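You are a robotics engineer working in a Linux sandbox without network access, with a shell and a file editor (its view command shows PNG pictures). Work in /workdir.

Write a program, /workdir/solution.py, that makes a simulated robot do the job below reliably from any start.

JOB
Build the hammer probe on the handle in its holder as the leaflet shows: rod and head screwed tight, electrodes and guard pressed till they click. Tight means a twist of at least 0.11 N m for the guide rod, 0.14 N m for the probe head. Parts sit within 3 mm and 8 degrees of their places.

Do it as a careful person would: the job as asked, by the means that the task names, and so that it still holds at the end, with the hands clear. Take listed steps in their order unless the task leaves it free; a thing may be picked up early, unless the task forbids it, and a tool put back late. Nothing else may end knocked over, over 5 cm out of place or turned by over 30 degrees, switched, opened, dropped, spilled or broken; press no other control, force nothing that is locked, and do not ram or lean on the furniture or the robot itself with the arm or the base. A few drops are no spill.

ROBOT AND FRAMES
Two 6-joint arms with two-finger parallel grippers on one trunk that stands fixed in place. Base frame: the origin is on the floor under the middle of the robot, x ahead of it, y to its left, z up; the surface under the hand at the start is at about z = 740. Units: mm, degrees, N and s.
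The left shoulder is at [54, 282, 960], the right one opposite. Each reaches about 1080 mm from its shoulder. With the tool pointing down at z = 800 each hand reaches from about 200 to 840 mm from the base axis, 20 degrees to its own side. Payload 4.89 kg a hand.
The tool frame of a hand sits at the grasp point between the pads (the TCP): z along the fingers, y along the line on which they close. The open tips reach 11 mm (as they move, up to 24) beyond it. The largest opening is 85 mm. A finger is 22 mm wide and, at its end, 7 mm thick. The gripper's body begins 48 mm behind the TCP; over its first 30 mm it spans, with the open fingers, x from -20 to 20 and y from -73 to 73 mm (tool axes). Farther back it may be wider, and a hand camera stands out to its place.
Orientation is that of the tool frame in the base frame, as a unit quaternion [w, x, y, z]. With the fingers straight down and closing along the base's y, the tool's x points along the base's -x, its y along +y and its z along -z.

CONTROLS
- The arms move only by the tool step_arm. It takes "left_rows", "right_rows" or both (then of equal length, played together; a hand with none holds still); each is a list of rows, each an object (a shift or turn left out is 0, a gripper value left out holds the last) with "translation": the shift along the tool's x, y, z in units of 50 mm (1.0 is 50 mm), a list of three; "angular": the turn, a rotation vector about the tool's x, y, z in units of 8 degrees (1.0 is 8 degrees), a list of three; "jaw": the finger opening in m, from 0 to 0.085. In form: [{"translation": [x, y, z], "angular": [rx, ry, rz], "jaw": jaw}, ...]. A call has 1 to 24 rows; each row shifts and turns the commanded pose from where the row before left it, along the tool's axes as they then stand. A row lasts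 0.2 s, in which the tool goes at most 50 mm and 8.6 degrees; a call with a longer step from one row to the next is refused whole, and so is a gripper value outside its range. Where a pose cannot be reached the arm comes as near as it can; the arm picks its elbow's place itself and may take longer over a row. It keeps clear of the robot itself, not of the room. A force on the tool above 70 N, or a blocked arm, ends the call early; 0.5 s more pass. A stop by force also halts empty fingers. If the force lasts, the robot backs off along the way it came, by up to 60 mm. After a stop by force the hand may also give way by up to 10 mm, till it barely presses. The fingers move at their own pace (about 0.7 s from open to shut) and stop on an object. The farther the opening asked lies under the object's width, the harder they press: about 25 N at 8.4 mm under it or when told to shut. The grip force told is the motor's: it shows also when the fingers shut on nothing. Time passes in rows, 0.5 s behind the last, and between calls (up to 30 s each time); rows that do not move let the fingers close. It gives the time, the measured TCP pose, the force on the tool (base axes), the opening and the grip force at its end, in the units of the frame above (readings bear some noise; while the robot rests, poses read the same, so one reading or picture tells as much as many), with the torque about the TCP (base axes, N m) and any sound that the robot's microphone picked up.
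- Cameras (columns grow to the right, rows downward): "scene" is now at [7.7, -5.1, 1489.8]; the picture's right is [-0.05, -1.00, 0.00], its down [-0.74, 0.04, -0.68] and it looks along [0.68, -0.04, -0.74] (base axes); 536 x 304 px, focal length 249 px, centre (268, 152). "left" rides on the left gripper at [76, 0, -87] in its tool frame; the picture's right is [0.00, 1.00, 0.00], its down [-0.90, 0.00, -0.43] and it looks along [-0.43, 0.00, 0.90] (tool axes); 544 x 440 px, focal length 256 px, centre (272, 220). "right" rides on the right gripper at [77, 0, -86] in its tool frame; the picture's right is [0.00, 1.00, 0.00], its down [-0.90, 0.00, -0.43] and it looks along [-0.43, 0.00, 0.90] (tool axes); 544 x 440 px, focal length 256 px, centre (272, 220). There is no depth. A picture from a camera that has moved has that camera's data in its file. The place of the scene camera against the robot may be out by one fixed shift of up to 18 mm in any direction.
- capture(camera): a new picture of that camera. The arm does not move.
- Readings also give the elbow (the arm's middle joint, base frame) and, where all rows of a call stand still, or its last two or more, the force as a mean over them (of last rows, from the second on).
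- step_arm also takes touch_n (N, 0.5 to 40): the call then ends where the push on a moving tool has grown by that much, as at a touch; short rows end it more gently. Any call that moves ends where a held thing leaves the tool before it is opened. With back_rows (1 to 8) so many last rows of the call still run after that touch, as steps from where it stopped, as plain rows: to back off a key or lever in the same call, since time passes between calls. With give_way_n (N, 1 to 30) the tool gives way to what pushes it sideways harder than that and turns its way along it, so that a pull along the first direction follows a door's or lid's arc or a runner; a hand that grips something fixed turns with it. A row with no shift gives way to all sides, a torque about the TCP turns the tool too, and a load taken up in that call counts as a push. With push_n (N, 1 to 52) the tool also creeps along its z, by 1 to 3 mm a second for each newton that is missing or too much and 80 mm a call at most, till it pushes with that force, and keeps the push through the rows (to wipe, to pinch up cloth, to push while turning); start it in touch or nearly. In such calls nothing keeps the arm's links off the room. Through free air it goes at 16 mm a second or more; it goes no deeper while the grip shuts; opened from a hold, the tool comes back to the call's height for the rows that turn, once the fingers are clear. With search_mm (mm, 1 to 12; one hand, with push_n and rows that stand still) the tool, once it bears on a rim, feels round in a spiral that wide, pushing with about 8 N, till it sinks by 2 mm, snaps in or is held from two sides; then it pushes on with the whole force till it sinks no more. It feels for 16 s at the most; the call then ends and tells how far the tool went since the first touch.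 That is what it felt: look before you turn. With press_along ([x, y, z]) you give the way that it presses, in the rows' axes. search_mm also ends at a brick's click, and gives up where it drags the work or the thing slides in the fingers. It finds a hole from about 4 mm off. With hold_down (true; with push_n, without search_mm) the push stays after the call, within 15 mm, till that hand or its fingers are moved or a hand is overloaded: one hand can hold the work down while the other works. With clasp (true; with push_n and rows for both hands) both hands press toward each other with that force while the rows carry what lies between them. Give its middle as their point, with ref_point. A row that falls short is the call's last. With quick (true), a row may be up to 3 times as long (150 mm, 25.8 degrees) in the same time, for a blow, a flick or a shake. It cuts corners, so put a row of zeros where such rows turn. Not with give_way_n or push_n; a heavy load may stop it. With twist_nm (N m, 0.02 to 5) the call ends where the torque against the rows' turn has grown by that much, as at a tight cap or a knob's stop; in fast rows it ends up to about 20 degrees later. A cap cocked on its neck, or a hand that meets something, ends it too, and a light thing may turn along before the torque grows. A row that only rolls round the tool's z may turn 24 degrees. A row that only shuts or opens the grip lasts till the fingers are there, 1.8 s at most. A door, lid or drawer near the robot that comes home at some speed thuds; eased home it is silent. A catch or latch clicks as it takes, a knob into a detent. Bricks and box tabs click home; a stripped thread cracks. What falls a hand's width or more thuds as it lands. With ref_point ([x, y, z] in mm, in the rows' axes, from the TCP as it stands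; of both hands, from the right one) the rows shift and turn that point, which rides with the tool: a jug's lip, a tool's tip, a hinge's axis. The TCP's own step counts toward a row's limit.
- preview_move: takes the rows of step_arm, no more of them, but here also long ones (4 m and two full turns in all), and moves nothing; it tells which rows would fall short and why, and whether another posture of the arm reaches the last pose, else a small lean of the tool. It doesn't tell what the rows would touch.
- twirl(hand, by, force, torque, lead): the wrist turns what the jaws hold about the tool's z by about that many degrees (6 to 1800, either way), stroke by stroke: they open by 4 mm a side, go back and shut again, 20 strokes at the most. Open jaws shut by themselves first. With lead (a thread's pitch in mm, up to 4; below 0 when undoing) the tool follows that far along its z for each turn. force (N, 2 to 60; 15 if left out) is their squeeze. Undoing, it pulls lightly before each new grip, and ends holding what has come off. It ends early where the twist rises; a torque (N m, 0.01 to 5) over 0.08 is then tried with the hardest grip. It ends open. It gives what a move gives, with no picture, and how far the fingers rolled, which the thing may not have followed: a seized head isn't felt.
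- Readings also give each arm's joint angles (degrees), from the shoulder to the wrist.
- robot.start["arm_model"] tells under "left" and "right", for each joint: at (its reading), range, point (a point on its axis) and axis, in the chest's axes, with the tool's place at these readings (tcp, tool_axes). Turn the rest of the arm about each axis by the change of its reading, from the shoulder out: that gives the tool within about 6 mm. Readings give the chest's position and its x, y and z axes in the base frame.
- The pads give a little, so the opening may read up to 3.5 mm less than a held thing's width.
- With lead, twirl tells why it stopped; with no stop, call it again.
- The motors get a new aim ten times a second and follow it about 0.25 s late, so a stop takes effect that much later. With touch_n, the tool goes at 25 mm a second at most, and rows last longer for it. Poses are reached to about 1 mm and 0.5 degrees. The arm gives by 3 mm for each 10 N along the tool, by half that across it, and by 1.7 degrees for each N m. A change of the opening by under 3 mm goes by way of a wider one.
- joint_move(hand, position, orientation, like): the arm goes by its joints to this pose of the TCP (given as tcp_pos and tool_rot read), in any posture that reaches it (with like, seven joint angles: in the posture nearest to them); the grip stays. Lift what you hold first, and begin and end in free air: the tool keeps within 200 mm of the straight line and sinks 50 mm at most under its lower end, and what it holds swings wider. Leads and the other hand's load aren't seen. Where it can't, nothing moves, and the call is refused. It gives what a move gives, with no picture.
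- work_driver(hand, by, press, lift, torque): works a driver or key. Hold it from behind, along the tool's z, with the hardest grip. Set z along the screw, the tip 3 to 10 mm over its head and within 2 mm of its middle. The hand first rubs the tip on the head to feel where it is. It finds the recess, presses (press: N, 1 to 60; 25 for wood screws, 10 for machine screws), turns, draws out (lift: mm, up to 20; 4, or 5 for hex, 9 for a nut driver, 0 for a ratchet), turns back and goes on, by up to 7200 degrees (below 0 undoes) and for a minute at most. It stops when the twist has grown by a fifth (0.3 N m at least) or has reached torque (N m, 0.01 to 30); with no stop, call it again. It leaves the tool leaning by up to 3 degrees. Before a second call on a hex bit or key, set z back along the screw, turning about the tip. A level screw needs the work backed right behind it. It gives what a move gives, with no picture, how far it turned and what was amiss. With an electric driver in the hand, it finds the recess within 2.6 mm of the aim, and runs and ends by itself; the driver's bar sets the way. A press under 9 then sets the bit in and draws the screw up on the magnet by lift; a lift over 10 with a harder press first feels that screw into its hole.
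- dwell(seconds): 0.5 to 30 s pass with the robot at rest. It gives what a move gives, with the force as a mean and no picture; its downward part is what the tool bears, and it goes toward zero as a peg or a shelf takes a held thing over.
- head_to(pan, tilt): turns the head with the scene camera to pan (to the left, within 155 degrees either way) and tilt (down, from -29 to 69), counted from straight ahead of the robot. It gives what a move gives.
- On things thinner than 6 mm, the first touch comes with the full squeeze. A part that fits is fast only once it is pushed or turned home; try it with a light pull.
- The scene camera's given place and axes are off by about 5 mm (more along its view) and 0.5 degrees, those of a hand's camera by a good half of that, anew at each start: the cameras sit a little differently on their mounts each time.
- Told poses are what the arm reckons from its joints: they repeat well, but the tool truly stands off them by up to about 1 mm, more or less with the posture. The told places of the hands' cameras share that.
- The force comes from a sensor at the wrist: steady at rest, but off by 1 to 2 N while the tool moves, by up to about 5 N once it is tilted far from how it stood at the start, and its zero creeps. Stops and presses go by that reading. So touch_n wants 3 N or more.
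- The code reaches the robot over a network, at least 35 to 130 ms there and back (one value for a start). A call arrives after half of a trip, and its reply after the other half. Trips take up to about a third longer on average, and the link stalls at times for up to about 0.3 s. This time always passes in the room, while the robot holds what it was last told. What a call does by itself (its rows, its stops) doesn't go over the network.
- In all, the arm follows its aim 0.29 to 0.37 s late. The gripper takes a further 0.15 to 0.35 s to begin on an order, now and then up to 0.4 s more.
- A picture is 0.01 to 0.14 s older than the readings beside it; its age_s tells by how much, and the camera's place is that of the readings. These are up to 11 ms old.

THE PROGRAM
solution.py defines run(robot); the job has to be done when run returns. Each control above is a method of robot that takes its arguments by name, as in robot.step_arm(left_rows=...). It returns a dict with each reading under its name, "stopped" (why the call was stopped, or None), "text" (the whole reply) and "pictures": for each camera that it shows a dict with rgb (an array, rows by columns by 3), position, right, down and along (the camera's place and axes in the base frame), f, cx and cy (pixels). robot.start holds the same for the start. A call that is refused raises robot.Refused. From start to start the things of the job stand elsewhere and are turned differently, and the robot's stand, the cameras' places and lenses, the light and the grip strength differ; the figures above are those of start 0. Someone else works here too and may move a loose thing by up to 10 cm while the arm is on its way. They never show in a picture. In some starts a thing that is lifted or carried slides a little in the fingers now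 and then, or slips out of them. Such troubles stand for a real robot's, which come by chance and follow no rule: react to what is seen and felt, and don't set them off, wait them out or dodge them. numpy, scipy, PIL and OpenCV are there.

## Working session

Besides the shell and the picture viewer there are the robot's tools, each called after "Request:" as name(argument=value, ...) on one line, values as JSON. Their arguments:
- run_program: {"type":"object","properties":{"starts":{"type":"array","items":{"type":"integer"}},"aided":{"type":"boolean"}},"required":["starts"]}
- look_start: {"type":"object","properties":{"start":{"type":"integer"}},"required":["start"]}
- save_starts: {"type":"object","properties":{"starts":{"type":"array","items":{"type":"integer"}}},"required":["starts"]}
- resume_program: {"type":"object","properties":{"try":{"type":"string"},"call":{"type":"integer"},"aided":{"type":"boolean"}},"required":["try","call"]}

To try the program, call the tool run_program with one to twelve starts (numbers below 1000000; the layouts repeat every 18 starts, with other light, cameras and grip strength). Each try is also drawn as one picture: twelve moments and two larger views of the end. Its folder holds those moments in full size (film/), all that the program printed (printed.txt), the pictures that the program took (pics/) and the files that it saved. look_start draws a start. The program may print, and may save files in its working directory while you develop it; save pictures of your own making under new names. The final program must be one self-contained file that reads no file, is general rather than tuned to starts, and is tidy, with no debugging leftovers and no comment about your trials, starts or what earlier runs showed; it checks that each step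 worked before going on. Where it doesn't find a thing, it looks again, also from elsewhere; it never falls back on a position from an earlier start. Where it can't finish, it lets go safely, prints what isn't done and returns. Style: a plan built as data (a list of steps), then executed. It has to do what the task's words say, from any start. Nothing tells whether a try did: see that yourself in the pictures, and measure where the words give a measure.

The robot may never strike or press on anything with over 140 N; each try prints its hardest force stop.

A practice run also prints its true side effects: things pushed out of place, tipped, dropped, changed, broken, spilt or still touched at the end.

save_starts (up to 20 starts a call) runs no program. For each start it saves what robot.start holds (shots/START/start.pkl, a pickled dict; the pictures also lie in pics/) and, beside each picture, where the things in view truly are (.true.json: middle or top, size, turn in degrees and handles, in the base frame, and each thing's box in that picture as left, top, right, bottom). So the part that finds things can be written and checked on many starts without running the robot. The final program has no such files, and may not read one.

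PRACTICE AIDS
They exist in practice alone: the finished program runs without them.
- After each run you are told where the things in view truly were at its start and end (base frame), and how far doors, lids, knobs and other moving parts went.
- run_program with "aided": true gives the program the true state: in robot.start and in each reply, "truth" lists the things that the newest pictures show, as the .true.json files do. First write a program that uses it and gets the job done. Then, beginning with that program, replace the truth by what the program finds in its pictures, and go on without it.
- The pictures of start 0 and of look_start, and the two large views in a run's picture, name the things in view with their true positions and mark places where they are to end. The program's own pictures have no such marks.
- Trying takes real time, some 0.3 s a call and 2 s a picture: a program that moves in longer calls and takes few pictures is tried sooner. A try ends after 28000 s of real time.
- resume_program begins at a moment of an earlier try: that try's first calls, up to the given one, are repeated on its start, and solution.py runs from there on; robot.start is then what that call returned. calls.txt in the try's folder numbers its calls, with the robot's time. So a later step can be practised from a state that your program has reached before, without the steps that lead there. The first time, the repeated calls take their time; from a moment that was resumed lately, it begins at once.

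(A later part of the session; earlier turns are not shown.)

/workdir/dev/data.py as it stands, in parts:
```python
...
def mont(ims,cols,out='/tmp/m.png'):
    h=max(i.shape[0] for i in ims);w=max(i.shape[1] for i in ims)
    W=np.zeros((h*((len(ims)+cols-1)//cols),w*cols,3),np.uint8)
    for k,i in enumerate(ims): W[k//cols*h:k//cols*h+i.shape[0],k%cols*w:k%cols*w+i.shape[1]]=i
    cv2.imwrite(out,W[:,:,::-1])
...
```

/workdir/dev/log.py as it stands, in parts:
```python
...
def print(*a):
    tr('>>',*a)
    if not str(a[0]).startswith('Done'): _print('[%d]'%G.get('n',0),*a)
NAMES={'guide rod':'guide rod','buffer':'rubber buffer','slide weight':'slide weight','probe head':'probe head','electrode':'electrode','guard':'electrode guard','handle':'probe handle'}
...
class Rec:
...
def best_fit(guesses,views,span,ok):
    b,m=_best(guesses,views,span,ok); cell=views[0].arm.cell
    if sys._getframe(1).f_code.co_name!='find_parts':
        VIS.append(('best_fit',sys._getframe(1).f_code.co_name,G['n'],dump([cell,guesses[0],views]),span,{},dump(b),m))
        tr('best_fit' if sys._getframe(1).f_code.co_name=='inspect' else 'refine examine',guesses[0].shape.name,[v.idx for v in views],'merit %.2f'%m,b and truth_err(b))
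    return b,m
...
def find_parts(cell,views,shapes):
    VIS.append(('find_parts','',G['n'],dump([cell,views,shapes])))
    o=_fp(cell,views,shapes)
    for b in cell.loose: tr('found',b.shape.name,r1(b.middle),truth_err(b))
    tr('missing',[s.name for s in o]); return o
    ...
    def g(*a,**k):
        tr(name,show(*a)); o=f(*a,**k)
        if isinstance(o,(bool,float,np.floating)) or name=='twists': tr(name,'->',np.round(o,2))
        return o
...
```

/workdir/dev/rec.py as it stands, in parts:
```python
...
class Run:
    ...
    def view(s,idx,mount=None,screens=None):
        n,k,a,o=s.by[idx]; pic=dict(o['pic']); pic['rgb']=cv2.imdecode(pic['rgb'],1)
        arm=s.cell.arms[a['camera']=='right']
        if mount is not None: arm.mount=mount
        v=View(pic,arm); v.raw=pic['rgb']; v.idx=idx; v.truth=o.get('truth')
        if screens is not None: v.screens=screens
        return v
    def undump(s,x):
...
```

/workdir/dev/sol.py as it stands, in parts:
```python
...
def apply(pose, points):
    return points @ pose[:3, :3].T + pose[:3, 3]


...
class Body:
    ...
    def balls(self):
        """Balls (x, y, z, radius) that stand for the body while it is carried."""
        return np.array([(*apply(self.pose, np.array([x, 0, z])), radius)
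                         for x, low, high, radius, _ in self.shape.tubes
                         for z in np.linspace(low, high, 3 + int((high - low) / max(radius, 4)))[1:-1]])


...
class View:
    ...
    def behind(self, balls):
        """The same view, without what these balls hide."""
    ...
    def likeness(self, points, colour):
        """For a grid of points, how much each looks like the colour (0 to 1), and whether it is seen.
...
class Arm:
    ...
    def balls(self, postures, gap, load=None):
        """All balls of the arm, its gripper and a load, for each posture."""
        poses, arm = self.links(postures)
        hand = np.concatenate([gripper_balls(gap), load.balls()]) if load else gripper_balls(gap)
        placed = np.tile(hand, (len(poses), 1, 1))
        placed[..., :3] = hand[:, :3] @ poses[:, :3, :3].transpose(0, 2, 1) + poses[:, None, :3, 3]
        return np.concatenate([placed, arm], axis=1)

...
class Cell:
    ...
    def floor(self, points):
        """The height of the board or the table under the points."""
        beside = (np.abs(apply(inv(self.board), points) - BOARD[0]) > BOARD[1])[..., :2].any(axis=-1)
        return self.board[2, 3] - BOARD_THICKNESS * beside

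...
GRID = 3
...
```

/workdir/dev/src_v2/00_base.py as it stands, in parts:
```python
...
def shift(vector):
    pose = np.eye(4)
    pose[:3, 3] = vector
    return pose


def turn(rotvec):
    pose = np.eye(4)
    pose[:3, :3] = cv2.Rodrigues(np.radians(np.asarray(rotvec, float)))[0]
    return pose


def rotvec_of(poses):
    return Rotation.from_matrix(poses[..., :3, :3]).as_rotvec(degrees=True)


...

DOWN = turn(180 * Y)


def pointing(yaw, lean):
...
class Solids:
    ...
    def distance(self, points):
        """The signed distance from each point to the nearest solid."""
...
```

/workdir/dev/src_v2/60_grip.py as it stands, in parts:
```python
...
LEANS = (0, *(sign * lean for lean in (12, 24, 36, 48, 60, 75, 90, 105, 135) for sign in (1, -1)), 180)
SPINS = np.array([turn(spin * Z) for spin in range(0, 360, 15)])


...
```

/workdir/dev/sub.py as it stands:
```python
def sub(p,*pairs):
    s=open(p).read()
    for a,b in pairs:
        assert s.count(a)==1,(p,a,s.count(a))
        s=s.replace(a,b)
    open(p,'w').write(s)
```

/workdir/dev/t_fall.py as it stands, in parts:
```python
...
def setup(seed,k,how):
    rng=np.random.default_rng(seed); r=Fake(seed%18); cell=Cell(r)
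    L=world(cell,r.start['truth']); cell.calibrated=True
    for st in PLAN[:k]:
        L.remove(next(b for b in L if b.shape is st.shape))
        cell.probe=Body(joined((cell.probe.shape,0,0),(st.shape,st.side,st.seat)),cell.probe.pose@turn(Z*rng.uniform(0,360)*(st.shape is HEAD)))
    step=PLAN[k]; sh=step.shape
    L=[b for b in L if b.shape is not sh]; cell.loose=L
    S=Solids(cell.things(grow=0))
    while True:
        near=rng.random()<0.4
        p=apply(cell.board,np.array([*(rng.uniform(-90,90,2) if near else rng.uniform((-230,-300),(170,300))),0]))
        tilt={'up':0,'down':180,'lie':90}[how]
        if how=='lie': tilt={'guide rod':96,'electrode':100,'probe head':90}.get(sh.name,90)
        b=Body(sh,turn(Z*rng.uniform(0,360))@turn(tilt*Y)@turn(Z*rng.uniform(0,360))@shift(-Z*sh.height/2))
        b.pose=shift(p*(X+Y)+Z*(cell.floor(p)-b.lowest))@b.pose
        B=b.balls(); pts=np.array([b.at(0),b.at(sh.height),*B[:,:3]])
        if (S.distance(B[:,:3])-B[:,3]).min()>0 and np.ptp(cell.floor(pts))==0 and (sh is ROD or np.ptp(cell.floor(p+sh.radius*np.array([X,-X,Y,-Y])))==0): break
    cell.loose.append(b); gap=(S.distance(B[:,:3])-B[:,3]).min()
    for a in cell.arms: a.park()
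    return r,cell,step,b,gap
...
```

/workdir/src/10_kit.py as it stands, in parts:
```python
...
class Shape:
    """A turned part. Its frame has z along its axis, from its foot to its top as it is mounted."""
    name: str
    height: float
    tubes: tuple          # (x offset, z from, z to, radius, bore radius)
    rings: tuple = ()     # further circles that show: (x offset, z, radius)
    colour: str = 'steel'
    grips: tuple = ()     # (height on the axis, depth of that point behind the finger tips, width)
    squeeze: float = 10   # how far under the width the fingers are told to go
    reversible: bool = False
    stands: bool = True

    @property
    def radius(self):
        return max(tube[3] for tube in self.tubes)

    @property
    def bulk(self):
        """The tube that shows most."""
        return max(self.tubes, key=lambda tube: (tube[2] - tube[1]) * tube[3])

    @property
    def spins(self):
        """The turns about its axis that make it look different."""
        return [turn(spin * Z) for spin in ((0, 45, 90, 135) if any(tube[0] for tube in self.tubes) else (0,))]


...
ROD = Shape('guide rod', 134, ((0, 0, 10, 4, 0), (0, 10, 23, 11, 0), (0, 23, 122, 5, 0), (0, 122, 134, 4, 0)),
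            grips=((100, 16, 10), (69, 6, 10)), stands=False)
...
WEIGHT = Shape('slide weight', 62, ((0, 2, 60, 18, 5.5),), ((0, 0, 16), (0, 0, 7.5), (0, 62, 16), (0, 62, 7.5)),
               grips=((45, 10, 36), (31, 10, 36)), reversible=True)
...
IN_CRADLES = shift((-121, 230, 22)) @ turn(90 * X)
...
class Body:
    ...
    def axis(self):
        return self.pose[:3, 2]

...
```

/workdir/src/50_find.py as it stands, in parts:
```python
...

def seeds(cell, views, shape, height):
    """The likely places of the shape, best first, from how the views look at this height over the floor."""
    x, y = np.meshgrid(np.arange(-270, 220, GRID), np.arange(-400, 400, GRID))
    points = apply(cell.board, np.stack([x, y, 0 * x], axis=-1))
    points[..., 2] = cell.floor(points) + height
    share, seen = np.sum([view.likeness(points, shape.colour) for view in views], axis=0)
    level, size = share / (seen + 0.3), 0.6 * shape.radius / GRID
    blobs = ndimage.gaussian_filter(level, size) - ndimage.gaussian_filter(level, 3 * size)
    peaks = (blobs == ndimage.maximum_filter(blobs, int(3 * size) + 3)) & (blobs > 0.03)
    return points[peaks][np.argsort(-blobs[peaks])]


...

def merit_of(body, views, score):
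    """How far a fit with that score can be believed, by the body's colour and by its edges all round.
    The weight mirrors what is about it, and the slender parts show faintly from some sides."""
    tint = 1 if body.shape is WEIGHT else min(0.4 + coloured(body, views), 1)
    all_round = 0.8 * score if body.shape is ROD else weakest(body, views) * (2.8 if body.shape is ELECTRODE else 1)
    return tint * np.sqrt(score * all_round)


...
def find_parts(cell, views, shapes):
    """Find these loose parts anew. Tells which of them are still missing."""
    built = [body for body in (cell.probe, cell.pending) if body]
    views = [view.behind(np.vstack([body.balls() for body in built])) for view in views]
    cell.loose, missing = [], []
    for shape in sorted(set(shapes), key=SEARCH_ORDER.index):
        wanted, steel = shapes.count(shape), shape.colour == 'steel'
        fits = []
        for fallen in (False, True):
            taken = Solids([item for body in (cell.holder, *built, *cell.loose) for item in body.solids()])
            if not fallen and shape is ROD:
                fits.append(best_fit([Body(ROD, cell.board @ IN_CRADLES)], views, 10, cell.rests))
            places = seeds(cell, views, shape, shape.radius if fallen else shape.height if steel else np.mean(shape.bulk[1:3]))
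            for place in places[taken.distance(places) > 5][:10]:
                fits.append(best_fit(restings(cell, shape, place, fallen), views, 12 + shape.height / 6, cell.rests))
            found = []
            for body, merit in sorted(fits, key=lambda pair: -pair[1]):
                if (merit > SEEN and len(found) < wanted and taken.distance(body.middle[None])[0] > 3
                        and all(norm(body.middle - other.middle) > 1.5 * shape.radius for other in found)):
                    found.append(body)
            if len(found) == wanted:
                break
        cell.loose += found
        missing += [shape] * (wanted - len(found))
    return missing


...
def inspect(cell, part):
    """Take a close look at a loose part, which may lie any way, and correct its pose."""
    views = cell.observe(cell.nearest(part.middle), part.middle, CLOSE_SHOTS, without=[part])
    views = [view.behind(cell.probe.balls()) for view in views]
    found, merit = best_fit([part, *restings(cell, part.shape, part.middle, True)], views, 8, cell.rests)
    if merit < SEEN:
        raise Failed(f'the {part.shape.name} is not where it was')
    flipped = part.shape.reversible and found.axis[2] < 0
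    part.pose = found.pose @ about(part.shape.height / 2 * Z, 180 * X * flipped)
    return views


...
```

Request:
run_program(starts=[36,37,38], aided=true)

```text
start 36: the program ran to its end; ended at 320 s after 192 calls; force stops 0; side effects: none; picture: runs/021_start36/film.png
truly, at the start (base frame, mm): rubber buffer middle [520.0, 53.0, 755.0], turned -22.0 degrees; rubber buffer middle [744.0, -243.0, 755.0], turned -27.0 degrees; slide weight middle [783.0, 93.0, 780.0], turned 144.0 degrees; guide rod middle [589.0, 193.0, 771.0], turned 0.0 degrees; probe head middle [763.0, 162.0, 763.0], turned 96.0 degrees; electrode middle [800.0, 27.0, 771.0], turned 33.0 degrees; electrode middle [588.0, -78.0, 771.0], turned 41.0 degrees; electrode guard middle [864.0, 56.0, 774.0], turned -30.0 degrees; probe handle middle [710.0, 30.0, 788.0], turned -90.0 degrees; hammer probe parts board middle [680.0, 30.0, 761.0], turned -90.0 degrees; folded teal t-shirt middle [623.0, -408.0, 771.0], turned -89.0 degrees; red long-sleeved top middle [750.0, 448.0, 768.0], its own corners (two of the hem, then the upper outer ends) [[763.0, 364.0, 744.0], [719.0, 373.0, 741.0], [677.0, 452.0, 755.0], [748.0, 508.0, 755.0]], the middle of its top edge [669.0, 469.0, 753.0], 15% lying open; folded teal t-shirt middle [617.0, -403.0, 750.0], turned -91.0 degrees
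truly, at the end (base frame, mm): rubber buffer middle [766.0, -131.0, 755.0], turned -32.0 degrees; slide weight middle [743.0, 114.0, 780.0], turned 154.0 degrees; guide rod middle [762.0, 210.0, 757.0], turned -178.0 degrees; probe head middle [704.0, 159.0, 763.0], turned 99.0 degrees; electrode middle [677.0, 179.0, 755.0], turned -76.0 degrees; electrode middle [594.0, -47.0, 755.0], turned -19.0 degrees; electrode guard middle [894.0, 57.0, 768.0], turned -28.0 degrees; probe handle middle [710.0, 30.0, 788.0], turned -90.0 degrees; hammer probe parts board middle [680.0, 30.0, 761.0], turned -90.0 degrees; hammer probe leaflet middle [1039.0, 2.0, 873.0], turned -87.0 degrees; yellow t-shirt middle [843.0, -395.0, 769.0], its own corners (two of the hem, then the upper outer ends) [[892.0, -415.0, 742.0], [826.0, -410.0, 741.0], [758.0, -416.0, 741.0], [909.0, -357.0, 741.0]], the middle of its top edge [789.0, -380.0, 762.0], 20% lying open; red long-sleeved top middle [750.0, 448.0, 768.0], its own corners (two of the hem, then the upper outer ends) [[763.0, 364.0, 744.0], [719.0, 373.0, 741.0], [677.0, 452.0, 755.0], [748.0, 508.0, 755.0]], the middle of its top edge [669.0, 469.0, 753.0], 15% lying open; folded teal t-shirt middle [623.0, -408.0, 771.0], turned -89.0 degrees; folded teal t-shirt middle [617.0, -403.0, 750.0], turned -91.0 degrees
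prepare the guard is not where it was
dropped probe head from [704. 155. 903.] [([704.0, 159.0, 763.0], 0)]
dropped buffer from [694. 191. 873.] [([744.0, -243.0, 755.0], 0)]
dropped buffer from [ 769. -128.  843.] [([657.0, 397.0, 746.0], 0), ([766.0, -131.0, 755.0], 0)]
dropped slide weight from [743. 110. 883.] [([743.0, 114.0, 780.0], 0)]
dropped guide rod from [733. 125. 896.] [([762.0, 210.0, 757.0], 94)]
dropped electrode from [669. 171. 883.] [([677.0, 179.0, 755.0], 90), ([588.0, -78.0, 771.0], 0)]
dropped electrode from [595. -72. 918.] [([677.0, 179.0, 755.0], 90), ([594.0, -47.0, 755.0], 90)]
sim 320 real 398 cpu 35 calls 192

start 37: the program ran to its end; ended at 346 s after 206 calls; force stops 0; side effects: hp buffer1 on the floor; picture: runs/021_start37/film.png
truly, at the start (base frame, mm): rubber buffer middle [725.0, 215.0, 755.0], turned -51.0 degrees; rubber buffer middle [569.0, -195.0, 755.0], turned -140.0 degrees; slide weight middle [841.0, 123.0, 780.0], turned 118.0 degrees; guide rod middle [639.0, 143.0, 771.0], turned 0.0 degrees; probe head middle [789.0, -177.0, 763.0], turned 86.0 degrees; electrode middle [771.0, 69.0, 771.0], turned 175.0 degrees; electrode middle [906.0, -274.0, 762.0], turned 129.0 degrees; electrode guard middle [696.0, -119.0, 777.0], turned 101.0 degrees; folded teal t-shirt middle [673.0, -458.0, 771.0], turned -89.0 degrees; folded teal t-shirt middle [667.0, -452.0, 750.0], turned -91.0 degrees; yellow t-shirt middle [894.0, -445.0, 769.0], its own corners (two of the hem, then the upper outer ends) [[942.0, -465.0, 742.0], [876.0, -459.0, 741.0], [808.0, -465.0, 741.0], [959.0, -407.0, 741.0]], the middle of its top edge [839.0, -430.0, 762.0], 20% lying open
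truly, at the end (base frame, mm): rubber buffer middle [700.0, 153.0, 755.0], turned -45.0 degrees; slide weight middle [741.0, 126.0, 780.0], turned 124.0 degrees; guide rod middle [784.0, 149.0, 757.0], turned 71.0 degrees; probe head middle [821.0, -85.0, 763.0], turned 86.0 degrees; electrode middle [807.0, 21.0, 755.0], turned 104.0 degrees; electrode middle [722.0, -157.0, 755.0], turned 76.0 degrees; electrode guard middle [644.0, -110.0, 777.0], turned 103.0 degrees; probe handle middle [760.0, -20.0, 788.0], turned -90.0 degrees; hammer probe parts board middle [730.0, -20.0, 761.0], turned -90.0 degrees; folded teal t-shirt middle [673.0, -458.0, 771.0], turned -89.0 degrees; folded teal t-shirt middle [667.0, -452.0, 750.0], turned -91.0 degrees; yellow t-shirt middle [894.0, -445.0, 769.0], its own corners (two of the hem, then the upper outer ends) [[942.0, -465.0, 742.0], [876.0, -459.0, 741.0], [808.0, -465.0, 741.0], [959.0, -407.0, 741.0]], the middle of its top edge [839.0, -430.0, 762.0], 20% lying open; red long-sleeved top middle [800.0, 398.0, 768.0], its own corners (two of the hem, then the upper outer ends) [[813.0, 314.0, 744.0], [769.0, 323.0, 741.0], [727.0, 402.0, 755.0], [798.0, 458.0, 755.0]], the middle of its top edge [719.0, 419.0, 753.0], 15% lying open; hammer probe leaflet middle [1113.0, -56.0, 873.0], turned -83.0 degrees
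prepare the guard has moved
dropped probe head from [817. -84. 889.] [([821.0, -85.0, 763.0], 0)]
dropped buffer from [697. 152. 907.] [([700.0, 153.0, 755.0], 0), ([569.0, -195.0, 755.0], 0)]
dropped buffer from [ 804. -102.  909.] [([700.0, 153.0, 755.0], 0), ([648.0, 601.0, 13.0], 90)]
dropped slide weight from [758. 130. 881.] [([741.0, 126.0, 780.0], 0)]
dropped guide rod from [784. 173. 846.] [([784.0, 149.0, 757.0], 94)]
dropped electrode from [804.  76. 905.] [([807.0, 21.0, 755.0], 90), ([906.0, -274.0, 762.0], 0)]
dropped electrode from [ 737. -165.  851.] [([807.0, 21.0, 755.0], 90), ([722.0, -157.0, 755.0], 90)]
sim 346 real 427 cpu 45 calls 206

start 38: the program ran to its end; ended at 298 s after 189 calls; force stops 0; side effects: none; picture: runs/021_start38/film.png
truly, at the start (base frame, mm): rubber buffer middle [682.0, 262.0, 755.0], turned 149.0 degrees; rubber buffer middle [836.0, -27.0, 755.0], turned 33.0 degrees; slide weight middle [598.0, 37.0, 780.0], turned 86.0 degrees; guide rod middle [589.0, 243.0, 771.0], turned 0.0 degrees; probe head middle [740.0, -97.0, 763.0], turned -4.0 degrees; electrode middle [556.0, -114.0, 771.0], turned 146.0 degrees; electrode middle [569.0, -56.0, 771.0], turned 111.0 degrees; electrode guard middle [498.0, -112.0, 775.0], turned 82.0 degrees; red long-sleeved top middle [750.0, 498.0, 768.0], its own corners (two of the hem, then the upper outer ends) [[763.0, 414.0, 744.0], [719.0, 423.0, 741.0], [677.0, 502.0, 755.0], [748.0, 558.0, 755.0]], the middle of its top edge [669.0, 519.0, 753.0], 15% lying open; folded teal t-shirt middle [623.0, -358.0, 771.0], turned -89.0 degrees; probe handle middle [710.0, 80.0, 788.0], turned -90.0 degrees; folded teal t-shirt middle [617.0, -352.0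, 750.0], turned -91.0 degrees; hammer probe parts board middle [680.0, 80.0, 761.0], turned -90.0 degrees
truly, at the end (base frame, mm): rubber buffer middle [673.0, 210.0, 755.0], turned 122.0 degrees; rubber buffer middle [658.0, -85.0, 755.0], turned 15.0 degrees; slide weight middle [675.0, 272.0, 780.0], turned 106.0 degrees; guide rod middle [578.0, 130.0, 757.0], turned -3.0 degrees; probe head middle [740.0, -97.0, 763.0], turned -4.0 degrees; electrode middle [618.0, -6.0, 755.0], turned 115.0 degrees; electrode middle [716.0, -16.0, 755.0], turned 117.0 degrees; electrode guard middle [693.0, -57.0, 777.0], turned 88.0 degrees; probe handle middle [710.0, 80.0, 788.0], turned -90.0 degrees; hammer probe parts board middle [680.0, 80.0, 761.0], turned -90.0 degrees; yellow t-shirt middle [844.0, -345.0, 769.0], its own corners (two of the hem, then the upper outer ends) [[892.0, -365.0, 742.0], [826.0, -359.0, 741.0], [758.0, -365.0, 741.0], [909.0, -307.0, 741.0]], the middle of its top edge [789.0, -330.0, 762.0], 20% lying open; folded teal t-shirt middle [623.0, -358.0, 771.0], turned -89.0 degrees; folded teal t-shirt middle [617.0, -352.0, 750.0], turned -91.0 degrees; red long-sleeved top middle [750.0, 498.0, 768.0], its own corners (two of the hem, then the upper outer ends) [[763.0, 414.0, 744.0], [719.0, 423.0, 741.0], [677.0, 502.0, 755.0], [748.0, 558.0, 755.0]], the middle of its top edge [669.0, 519.0, 753.0], 15% lying open
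dropped guard from [684. -44. 896.] [([695.0, -59.0, 777.0], 0)]
prepare the right hand met something on its way to the probe head
dropped buffer from [648. -85. 916.] [([658.0, -85.0, 755.0], 0)]
dropped buffer from [652. 182. 880.] [([673.0, 210.0, 755.0], 180), ([658.0, -85.0, 755.0], 0)]
dropped slide weight from [674. 277. 937.] [([675.0, 272.0, 780.0], 0)]
dropped guide rod from [592. 128. 889.] [([578.0, 130.0, 757.0], 93)]
dropped electrode from [604. -14. 858.] [([618.0, -6.0, 755.0], 90), ([569.0, -56.0, 771.0], 0)]
dropped electrode from [716. -31. 839.] [([618.0, -6.0, 755.0], 90), ([716.0, -16.0, 755.0], 90)]
sim 298 real 363 cpu 23 calls 189
```

```bash
cd /workdir && for s in 36 37 38; do echo == $s; awk '$1>150' runs/021_start$s/trace.txt | grep "found\|missing" | tail -9; done
```

```text
== 36
192 320 found guard [895.4, 57.2, 766.9] err[1.4, 0.2, -1.1] tilt 1/0 yaw 0/-28.0
192 320 found probe head [705.1, 159.0, 762.4] err[1.1, 0.0, -0.6] tilt 1/0 yaw 98/99.0
192 320 found buffer [767.5, -131.8, 753.4] err[1.5, -0.8, -1.6] tilt 5/0 yaw -0/-32.0
192 320 found buffer [657.3, 398.1, 745.5] err[-108.7, 529.1, -9.5] tilt 1/0 yaw 0/-32.0
192 320 found slide weight [743.5, 114.4, 779.0] err[0.5, 0.4, -1.0] tilt 1/0 yaw -0/154.0
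192 320 found guide rod [620.9, -164.9, 758.2] err[-141.1, -374.9, 1.2] tilt 90/94 yaw -3/-178.0
192 320 found electrode [594.6, -46.6, 753.8] err[0.6, 0.4, -1.2] tilt 87/90 yaw 65/-19.0
192 320 found electrode [677.3, 179.2, 754.2] err[0.3, 0.2, -0.8] tilt 86/90 yaw 18/-76.0
192 320 missing []
== 37
196 319 found electrode [721.0, -155.2, 755.3] err[-1.0, 1.8, 0.3] tilt 91/90 yaw -29/76.0
196 319 missing ['buffer']
206 346 found guard [644.3, -108.3, 777.6] err[0.3, 1.7, 0.6] tilt 0/0 yaw 0/103.0
206 346 found probe head [820.4, -83.3, 764.5] err[-0.6, 1.7, 1.5] tilt 1/0 yaw 87/86.0
206 346 found buffer [698.0, 153.6, 756.4] err[-2.0, 0.6, 1.4] tilt 5/0 yaw -0/-45.0
206 346 found slide weight [740.0, 126.8, 781.2] err[-1.0, 0.8, 1.2] tilt 1/0 yaw 0/124.0
206 346 found electrode [806.6, 21.7, 754.6] err[-0.4, 0.7, -0.4] tilt 98/90 yaw 29/104.0
206 346 found electrode [721.5, -155.6, 756.2] err[-0.5, 1.4, 1.2] tilt 88/90 yaw 173/76.0
206 346 missing ['buffer', 'guide rod']
== 38
189 298 found guard [692.5, -56.5, 777.6] err[-0.5, 0.5, 0.6] tilt 0/0 yaw 0/88.0
189 298 found probe head [739.2, -96.6, 763.7] err[-0.8, 0.4, 0.7] tilt 1/0 yaw -4/-4.0
189 298 found buffer [671.6, 209.3, 755.7] err[-1.4, -0.7, 0.7] tilt 2/180 yaw 0/122.0
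189 298 found buffer [657.5, -84.5, 755.8] err[-0.5, 0.5, 0.8] tilt 3/0 yaw 0/15.0
189 298 found slide weight [673.8, 272.2, 780.4] err[-1.2, 0.2, 0.4] tilt 3/0 yaw -0/106.0
189 298 found guide rod [571.9, 128.8, 760.4] err[-6.1, -1.2, 3.4] tilt 91/93 yaw 80/-3.0
189 298 found electrode [618.6, -5.6, 755.7] err[0.6, 0.4, 0.7] tilt 92/90 yaw -160/115.0
189 298 found electrode [715.8, -15.8, 756.1] err[-0.2, 0.2, 1.1] tilt 91/90 yaw 31/117.0
189 298 missing []
```

```bash
cd /workdir && cat > dev/t_streak.py <<'E'
from rec import *
ims=[]
for st in(36,37,38):
    R=Run('021',st); e=[e for e in R.vis if e[0]=='find_parts'][-1]
    cell,views,shapes=R.undump(e[3])
    x, y = np.meshgrid(np.arange(-270, 220, GRID), np.arange(-400, 400, GRID))
    points = apply(cell.board, np.stack([x, y, 0 * x], axis=-1)); points[..., 2] = cell.floor(points) + 9
    views=[v.behind(cell.probe.balls()) for v in views]
    share, seen = np.sum([view.likeness(points, 'steel') for view in views], axis=0)
    level=share/(seen+0.3)
    ims.append(cv2.resize(np.dstack([np.clip(level*280,0,255).astype(np.uint8)]*3),None,fx=2,fy=2))
    T=[t for v in views for t in v.truth if t['name']=='guide rod'][0]
    p=(apply(inv(cell.board),np.array(T['centre']))[:2]+(270,400))/GRID*2
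    cv2.circle(ims[-1],p.astype(int),6,(255,0,0),1)
mont(ims,3)
E
dev/py dev/t_streak.py
```

```text
(no output)
```

View /tmp/m.png

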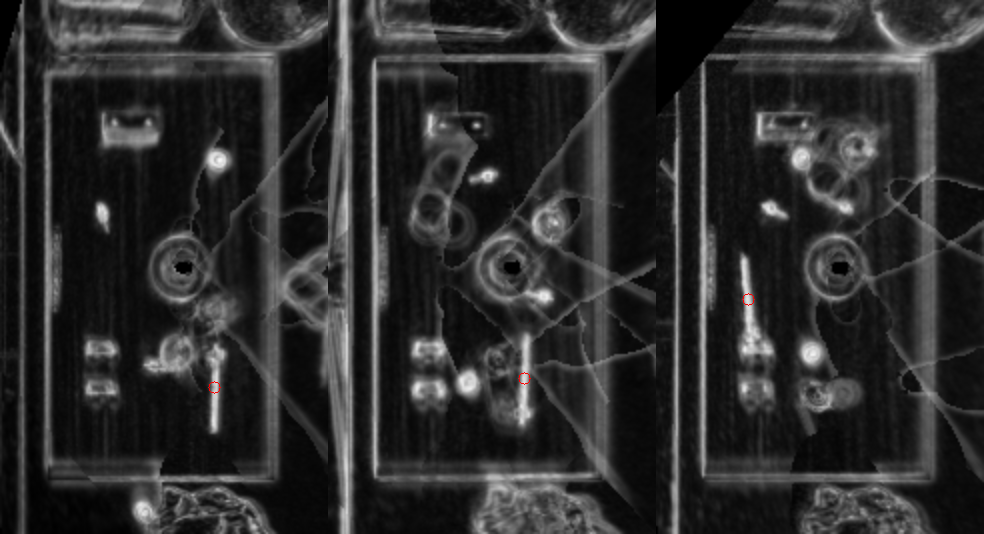

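```bash
cd /workdir && dev/py - <<'E'
from sub import sub
s=open('src/50_find.py').read()
a=s.index('def seeds('); b=s.index('def merit_of(')
s=s[:a]+'''def chart(cell, views, colour, height):
    """A grid of points at this height over the floor, and how much the views show the colour at each."""
    x, y = np.meshgrid(np.arange(-270, 220, GRID), np.arange(-420, 420, GRID))
    points = apply(cell.board, np.stack([x, y, 0 * x], axis=-1))
    points[..., 2] = cell.floor(points) + height
    share, seen = np.sum([view.likeness(points, colour) for view in views], axis=0)
    return points, share / (seen + 0.3)


def peaks(grid, width):
    """The indices of the grid's peaks, highest first."""
    found = np.nonzero((grid == ndimage.maximum_filter(grid, width)) & (grid > 0.03))
    return tuple(index[np.argsort(-grid[found])] for index in found)


def seeds(cell, views, shape, height):
    """The likely places of the shape, best first, from how the views look at this height over the floor."""
    points, level = chart(cell, views, shape.colour, height)
    size = 0.6 * shape.radius / GRID
    return points[peaks(ndimage.gaussian_filter(level, size) - ndimage.gaussian_filter(level, 3 * size), int(3 * size) + 3)]


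def streaks(cell, views):
    """The likely poses of the rod, either way round: in its cradles, or wherever a long glint lies on the floor."""
    points, level = chart(cell, views, ROD.colour, ROD.lying[1])
    offsets, headings, answers = GRID * np.mgrid[-30:31, -30:31].T, np.arange(0, 180, 4), []
    for heading in headings:
        along, across = np.abs(offsets @ turn(heading * Z)[:2, :2]).transpose(2, 0, 1)
        core = (along < ROD.height / 2) & (across < 5)
        rim = (along < 90) & (across < 15) & ~core
        answers.append(cv2.filter2D(level, -1, core / core.sum() - rim / rim.sum()))
    found = peaks(np.max(answers, axis=0), 25)
    return [[resting(cell, ROD, point, heading + flip, *ROD.lying) for flip in (0, 180)]
            for point, heading in zip(points[found][:4], rotvec_of(cell.board)[2] + headings[np.argmax(answers, axis=0)[found]])]


def resting(cell, shape, point, heading, tilt, height, spin=SPINS[0]):
    """The shape with its middle that high over the floor at the point, and its top tilted towards the heading."""
    middle = point * (X + Y) + (cell.floor(point) + height) * Z
    return Body(shape, shift(middle) @ turn(heading * Z) @ turn(tilt * Y) @ spin @ shift(-shape.height / 2 * Z))


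def restings(cell, shape, point, fallen, likely=0):
    """The ways in which the shape may rest at the point: upright, or if it may have fallen, any way."""
    ways = [(0, 0, shape.height / 2)] if shape.stands else []
    if fallen:
        ways += [(heading, 30, shape.height / 2 + 2) for heading in range(0, 360, 90) if ways]
        ways += [(0, 180, shape.height / 2)] * (shape.stands and not shape.reversible)
        ways += [(likely + heading, *shape.lying) for heading in range(0, 180 if shape.reversible else 360, 20)]
    return [resting(cell, shape, point, *way, spin) for way in ways for spin in shape.spins]


'''+s[b:]
open('src/50_find.py','w').write(s)
sub('src/50_find.py',
('''            if not fallen and shape is ROD:
                fits.append(best_fit([Body(ROD, cell.board @ IN_CRADLES)], views, 10, cell.rests))
            places = seeds(cell, views, shape, shape.radius if fallen else shape.height if steel else np.mean(shape.bulk[1:3]))
            for place in places[taken.distance(places) > 5][:10]:
                fits.append(best_fit(restings(cell, shape, place, fallen), views, 12 + shape.height / 6, cell.rests))
''','''            fits += [best_fit(guesses, views, 12 + min(shape.height / 6, 10), cell.rests)
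                     for guesses in suspects(cell, views, shape, fallen, taken)]
'''),
('''        wanted, steel = shapes.count(shape), shape.colour == 'steel'
        fits = []
''','''        wanted, fits = shapes.count(shape), []
'''),
('''def merit_of(''','''def suspects(cell, views, shape, fallen, taken):
    """For each place where the shape seems to be and that is not taken, guesses at its pose there."""
    if shape is ROD:
        return streaks(cell, views) if fallen else [[Body(ROD, cell.board @ IN_CRADLES)]]
    places = seeds(cell, views, shape, shape.radius if fallen else shape.height if shape is WEIGHT else np.mean(shape.bulk[1:3]))
    return [restings(cell, shape, place, fallen) for place in places[taken.distance(places) > 5][:10]]


def merit_of('''),
('''    """The likely poses of the rod, either way round: in its cradles, or wherever a long glint lies on the floor."""''',
'''    """Where long glints lie on the floor, the rod's poses along each, either way round."""'''),
('''    found, merit = best_fit([part, *restings(cell, part.shape, part.middle, True)], views, 8, cell.rests)
''','''    heading = np.degrees(np.arctan2(part.axis[1], part.axis[0]))
    found, merit = best_fit([part, *restings(cell, part.shape, part.middle, True, heading)], views, 8, cell.rests)
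'''))
sub('src/60_grip.py',("SPINS = np.array([turn(spin * Z) for spin in range(0, 360, 15)])\n",""))
sub('src/00_base.py',("DOWN = turn(180 * Y)\n","DOWN = turn(180 * Y)\nSPINS = np.array([turn(spin * Z) for spin in range(0, 360, 15)])\n"))
sub('src/10_kit.py',('''    @property
    def spins(self):''','''    @property
    def lying(self):
        """Its tilt as it lies on its side, and the height of its middle."""
        return (90, self.radius) if self.stands else (94, 8)

    @property
    def spins(self):'''))
E
python dev/build.py dev/log.py dev/drop.py
cat > dev/t_refind.py <<'E'
from rec import *
import sys,time
from t_feat import NAMES
bf=sol.best_fit; LOG=[]
def logged(*a):
    b,m=bf(*a)
    if b: LOG.append((b,m))
    return b,m
sol.best_fit=logged
for a in sys.argv[2:]:
    R=Run(sys.argv[1],int(a))
    for e in [e for e in R.vis if e[0]=='find_parts'][1:]:
        cell,views,shapes=R.undump(e[3]); LOG.clear(); t0=time.time(); miss=find_parts(cell,views,shapes); M={id(b):m for b,m in LOG}
        T=[t for v in views for t in v.truth]
        def err(b): return min([norm(b.middle-t['centre']) for t in T if t['name']==NAMES[b.shape.name]],default=999)
        print(a,e[2],'%.0fs'%(time.time()-t0),[m.name for m in miss],' '.join('%s %.1f/%.2f'%(b.shape.name.split()[-1][:3],err(b),M[id(b)]) for b in cell.loose),'| rods',' '.join('%.0f/%.2f/%d'%(err(b),m,np.degrees(np.arctan2(b.axis[1],b.axis[0]))) for b,m in LOG if b.shape is ROD))
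E
dev/py dev/t_refind.py 021 36 37 38
```

```text
36 182 7s [] gua 1.6/0.37 hea 1.0/0.40 buf 1.7/0.44 buf 1.8/0.39 wei 1.1/0.45 rod 5.0/0.28 ele 2.0/0.42 ele 0.7/0.35 | rods 156/0.05/-89 5/0.28/90 260/0.15/-90 257/0.16/-90 484/0.16/-89
36 192 6s [] gua 1.8/0.41 hea 1.3/0.37 buf 2.3/0.42 buf 1.3/0.39 wei 1.2/0.44 rod 1.5/0.28 ele 1.3/0.45 ele 0.9/0.39 | rods 154/0.02/-91 2/0.28/90 256/0.13/-89 271/0.13/90 306/0.22/90
37 186 8s ['buffer'] gua 1.5/0.43 hea 2.6/0.38 buf 1.4/0.44 wei 1.8/0.44 rod 4.9/0.27 ele 1.8/0.43 ele 13.9/0.38 | rods 125/0.03/-90 5/0.27/-87 154/0.15/0 253/0.17/-90
37 196 7s ['buffer'] gua 1.7/0.50 hea 2.5/0.39 buf 2.7/0.42 wei 2.0/0.47 rod 2.7/0.30 ele 1.2/0.50 ele 2.3/0.46 | rods 132/0.04/-91 3/0.30/-84 287/0.18/-89 336/0.20/-88 248/0.18/89
37 206 8s ['buffer'] gua 1.8/0.47 hea 2.3/0.41 buf 2.5/0.51 wei 1.8/0.43 rod 4.9/0.23 ele 0.9/0.49 ele 1.9/0.42 | rods 131/0.08/-89 5/0.23/93 383/0.22/89 238/0.21/-89 454/0.19/-88
38 189 7s [] gua 0.9/0.40 hea 1.2/0.28 buf 1.6/0.39 buf 1.0/0.39 wei 1.2/0.34 rod 3.3/0.34 ele 1.2/0.27 ele 2.2/0.25 | rods 94/0.14/-91 3/0.34/-96 146/0.17/-90 338/0.16/-90 77/0.18/90
```

```bash
cd /workdir && cat > dev/t_streak2.py <<'E'
from rec import *
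pk=sol.peaks
def p2(g,w):
    o=pk(g,w); print(np.round(g[o][:4],2),end=' '); return o
sol.peaks=p2
for run,st in(('021',36),('021',37),('021',38),('019',25),('019',27)):
    R=Run(run,st)
    for e in [e for e in R.vis if e[0]=='find_parts'][:4]:
        cell,views,shapes=R.undump(e[3]); views=[v.behind(cell.probe.balls()) for v in views]
        print(st,e[2],end=' '); G=streaks(cell,views); print([np.round(apply(inv(cell.board),g[0].middle)[:2]).tolist() for g in G[:2]])
E
dev/py dev/t_streak2.py
```

```text
36 36 [0.33 0.27 0.27 0.27] [[-117.0, 174.0], [-201.0, -249.0]]
36 182 [0.42 0.29 0.29 0.28] [[51.0, 183.0], [-201.0, 240.0]]
36 192 [0.42 0.25 0.25 0.24] [[51.0, 183.0], [-201.0, 153.0]]
37 36 [0.38 0.32 0.31 0.3 ] [[-117.0, 165.0], [-243.0, -225.0]]
37 186 [0.45 0.31 0.29 0.29] [[24.0, 171.0], [18.0, 315.0]]
37 196 [0.44 0.32 0.31 0.29] [[24.0, 171.0], [-243.0, 249.0]]
37 206 [0.41 0.32 0.31 0.31] [[24.0, 168.0], [-201.0, -162.0]]
38 35 [0.34 0.34 0.29 0.29] [[-243.0, 300.0], [-243.0, 414.0]]
38 189 [0.4  0.32 0.31 0.31] [[-132.0, 60.0], [-201.0, 153.0]]
25 35 [0.32 0.26 0.24 0.23] [[-117.0, 174.0], [-201.0, -222.0]]
25 161 [0.27 0.26 0.26 0.26] [[-201.0, 240.0], [-201.0, 165.0]]
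25 241 [0.3  0.28 0.28 0.28] [[-243.0, -288.0], [-201.0, 240.0]]
25 260 [0.27 0.27 0.26 0.26] [[-201.0, 240.0], [-201.0, 180.0]]
27 35 [0.29 0.26 0.26 0.25] [[-120.0, 171.0], [-201.0, 66.0]]
27 154 [0.29 0.27 0.26 0.25] [[-201.0, 222.0], [-201.0, 147.0]]
27 253 [0.34 0.34 0.3  0.28] [[-243.0, 324.0], [-243.0, 372.0]]
27 278 [0.29 0.28 0.26 0.25] [[-201.0, 153.0], [-201.0, 225.0]]
```

```bash
cd /workdir && dev/py - <<'E'
from sub import sub
sub('src/50_find.py',
('''        core = (along < ROD.height / 2) & (across < 5)
        rim = (along < 90) & (across < 15) & ~core
        answers.append(cv2.filter2D(level, -1, core / core.sum() - rim / rim.sum()))
    found = peaks(np.max(answers, axis=0), 25)
''','''        beside, beyond = (across > 5) & (across < 15), (along > 70) & (along < 100)
        core, flanks, ends = (along < 67) & (across < 5), (along < 67) & beside, beyond & (across < 5)
        answers.append(cv2.filter2D(level, -1, core / core.sum() - 0.4 * flanks / flanks.sum() - 0.6 * ends / ends.sum()))
    found = peaks(np.max(answers, axis=0), 25, 0.7 * np.max(answers))
'''),('GRID * np.mgrid[-30:31, -30:31].T','GRID * np.mgrid[-33:34, -33:34].T'),
('''def peaks(grid, width):
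    """The indices of the grid's peaks, highest first."""''','''def peaks(grid, width, least=0.03):
    """The indices of the grid's peaks, highest first."""'''),('(grid > 0.03))','(grid > least))'))
sub('dev/t_streak2.py',('def p2(g,w):\n    o=pk(g,w);','def p2(g,w,l):\n    o=pk(g,w,l);'))
E
python dev/build.py dev/log.py dev/drop.py; dev/py dev/t_streak2.py;dev/py dev/t_refind.py 021 36 37 38
```

```text
36 36 [0.39 0.32] [[-117.0, 174.0], [-195.0, -12.0]]
36 182 [0.42] [[51.0, 183.0]]
36 192 [0.42] [[51.0, 183.0]]
37 36 [0.46] [[-117.0, 165.0]]
37 186 [0.51] [[24.0, 171.0]]
37 196 [0.49] [[24.0, 171.0]]
37 206 [0.46] [[24.0, 168.0]]
38 35 [0.37 0.27 0.27 0.27] [[-117.0, 174.0], [-240.0, -192.0]]
38 189 [0.44] [[-132.0, 57.0]]
25 35 [0.39] [[-117.0, 177.0]]
25 161 [0.24 0.22 0.22 0.22] [[168.0, -180.0], [-198.0, 3.0]]
25 241 [0.25 0.24 0.24 0.23] [[-243.0, -111.0], [-243.0, -291.0]]
25 260 [0.24 0.23 0.22 0.22] [[-201.0, -138.0], [-201.0, 246.0]]
27 35 [0.38 0.3  0.28 0.27] [[-117.0, 177.0], [102.0, -327.0]]
27 154 [0.29 0.28 0.27 0.25] [[-198.0, 60.0], [-204.0, 141.0]]
27 253 [0.28 0.27 0.25 0.25] [[-198.0, -3.0], [-243.0, 321.0]]
27 278 [0.29 0.28 0.25 0.23] [[120.0, -279.0], [135.0, -48.0]]
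36 182 6s [] gua 1.6/0.37 hea 1.0/0.40 buf 1.7/0.44 buf 1.8/0.39 wei 1.1/0.45 rod 5.0/0.28 ele 2.0/0.42 ele 0.7/0.35 | rods 156/0.05/-89 5/0.28/90
36 192 6s [] gua 1.8/0.41 hea 1.3/0.37 buf 2.3/0.42 buf 1.3/0.39 wei 1.2/0.44 rod 1.5/0.28 ele 1.3/0.45 ele 0.9/0.39 | rods 154/0.02/-91 2/0.28/90
37 186 7s ['buffer'] gua 1.5/0.43 hea 2.6/0.38 buf 1.4/0.44 wei 1.8/0.44 rod 4.9/0.27 ele 1.8/0.43 ele 13.9/0.38 | rods 125/0.03/-90 5/0.27/-87
37 196 7s ['buffer'] gua 1.7/0.50 hea 2.5/0.39 buf 2.7/0.42 wei 2.0/0.47 rod 2.7/0.30 ele 1.2/0.50 ele 2.3/0.46 | rods 132/0.04/-91 3/0.30/-84
37 206 7s ['buffer'] gua 1.8/0.47 hea 2.3/0.41 buf 2.5/0.51 wei 1.8/0.43 rod 4.9/0.23 ele 0.9/0.49 ele 1.9/0.42 | rods 131/0.08/-89 5/0.23/93
38 189 6s [] gua 0.9/0.40 hea 1.2/0.28 buf 1.6/0.39 buf 1.0/0.39 wei 1.2/0.34 rod 3.3/0.33 ele 1.2/0.27 ele 2.2/0.25 | rods 94/0.14/-91 3/0.33/-96
```

```bash
cd /workdir && sed -i "s/'guide rod':96,'electrode':100/'guide rod':94,'electrode':90/" dev/t_fall.py && time dev/py dev/t_fall.py 36 5:lie 6:lie 0:lie
```

```text
electrode lie 22 / 36 | setdown 0 handover 0
     seed 1 at [101. -54.] gap 58 cpu 6 !! neither hand can get at the electrode
     seed 4 at [ 54. -59.] gap 13 cpu 2 !! neither hand can get at the electrode
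     seed 8 at [-44. -57.] gap 10 cpu 2 !! neither hand can get at the electrode
     seed 10 at [34. 62.] gap 20 cpu 3 !! neither hand can get at the electrode
     seed 12 at [ 31. -69.] gap 12 cpu 2 !! neither hand can get at the electrode
     seed 15 at [108.  33.] gap 50 cpu 1 !! neither hand can get at the electrode
     seed 16 at [67. 64.] gap 28 cpu 1 !! neither hand can get at the electrode
     seed 17 at [ 19. -75.] gap 25 cpu 2 !! neither hand can get at the electrode
     seed 18 at [28. 46.] gap 4 cpu 3 !! neither hand can get at the electrode
     seed 19 at [82. 23.] gap 36 cpu 2 !! neither hand can get at the electrode
     seed 25 at [88. 52.] gap 36 cpu 10 !! neither hand can get at the electrode
     seed 30 at [26. 72.] gap 24 cpu 2 !! neither hand can get at the electrode
     seed 32 at [157. 103.] gap 138 cpu 1 !! neither hand can get at the electrode
     seed 33 at [-81. -70.] gap 57 cpu 3 !! neither hand can get at the electrode
electrode lie 15 / 36 | setdown 0 handover 0
     seed 0 at [62. 26.] gap 8 cpu 1 !! neither hand can get at the electrode
     seed 4 at [-160.  223.] gap 35 cpu 20 !! neither hand can get at the electrode
     seed 6 at [-98. 108.] gap 7 cpu 2 !! neither hand can get at the electrode
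     seed 8 at [-57. -55.] gap 26 cpu 2 !! neither hand can get at the electrode
     seed 10 at [107. -45.] gap 49 cpu 1 !! neither hand can get at the electrode
     seed 12 at [-184.  238.] gap 49 cpu 17 !! neither hand can get at the electrode
     seed 14 at [ 57. -20.] gap 4 cpu 3 !! neither hand can get at the electrode
     seed 15 at [-92. -26.] gap 35 cpu 5 !! neither hand can get at the electrode
     seed 16 at [-168.  115.] gap 11 cpu 16 !! neither hand can get at the electrode
     seed 18 at [39. 75.] gap 23 cpu 6 !! neither hand can get at the electrode
     seed 20 at [88. 35.] gap 36 cpu 6 !! neither hand can get at the electrode
     seed 22 at [ 105. -269.] gap 117 cpu 11 !! neither hand can get at the electrode
     seed 23 at [-51.  39.] gap 0 cpu 3 !! neither hand can get at the electrode
     seed 24 at [ 56. -77.] gap 43 cpu 10 !! neither hand can get at the electrode
     seed 25 at [  85. -227.] gap 19 cpu 2 !! neither hand can get at the electrode
     seed 27 at [-54. -37.] gap 12 cpu 2 !! neither hand can get at the electrode
     seed 28 at [150.  20.] gap 101 cpu 2 !! neither hand can get at the electrode
     seed 30 at [-70. -18.] gap 7 cpu 3 !! neither hand can get at the electrode
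     seed 31 at [-58.  86.] gap 38 cpu 12 !! neither hand can get at the electrode
     seed 33 at [ -13. -179.] gap 23 cpu 10 !! neither hand can get at the electrode
     seed 35 at [ 86. -26.] gap 24 cpu 1 !! neither hand can get at the electrode
guide rod lie 13 / 36 | setdown 0 handover 13
     seed 0 at [-122. -275.] gap 29 cpu 1 !! neither hand can get at the guide rod
     seed 1 at [ -15. -102.] gap 2 cpu 1 !! neither hand can get at the guide rod
     seed 2 at [-36.  57.] gap 18 cpu 1 !! neither hand can get at the guide rod
     seed 3 at [-47.  54.] gap 14 cpu 2 !! neither hand can get at the guide rod
     seed 4 at [84. 77.] gap 6 cpu 1 !! neither hand can get at the guide rod
     seed 5 at [93.  9.] gap 43 cpu 1 !! neither hand can get at the guide rod
     seed 10 at [-147.  197.] gap 6 cpu 2 !! neither hand can get at the guide rod
     seed 11 at [-119. -250.] gap 16 cpu 1 !! neither hand can get at the guide rod
     seed 12 at [ 30. 223.] gap 101 cpu 1 !! neither hand can get at the guide rod
     seed 13 at [50. 86.] gap 24 cpu 2 !! neither hand can get at the guide rod
     seed 14 at [-86. 122.] gap 0 cpu 1 !! neither hand can get at the guide rod
     seed 15 at [ -74. -161.] gap 5 cpu 2 !! neither hand can get at the guide rod
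     seed 17 at [ -24. -133.] gap 21 cpu 2 !! neither hand can get at the guide rod
     seed 20 at [ -7. -68.] gap 17 cpu 2 !! neither hand can get at the guide rod
     seed 21 at [75. 64.] gap 37 cpu 2 !! neither hand can get at the guide rod
     seed 23 at [  27. -223.] gap 12 cpu 1 !! neither hand can get at the guide rod
     seed 24 at [ 120. -248.] gap 7 cpu 1 !! neither hand can get at the guide rod
     seed 25 at [-90. -51.] gap 20 cpu 2 !! neither hand can get at the guide rod
     seed 27 at [-226. -181.] gap 31 cpu 2 !! neither hand can get at the guide rod
     seed 29 at [-101.   -4.] gap 3 cpu 2 !! neither hand can get at the guide rod
     seed 31 at [-81. -58.] gap 12 cpu 1 !! neither hand can get at the guide rod
     seed 34 at [ 67. -46.] gap 12 cpu 1 !! neither hand can get at the guide rod
     seed 35 at [-166.  -54.] gap 10 cpu 2 !! neither hand can get at the guide rod
real	2m39.876s
user	5m3.396s
sys	0m0.420s
```

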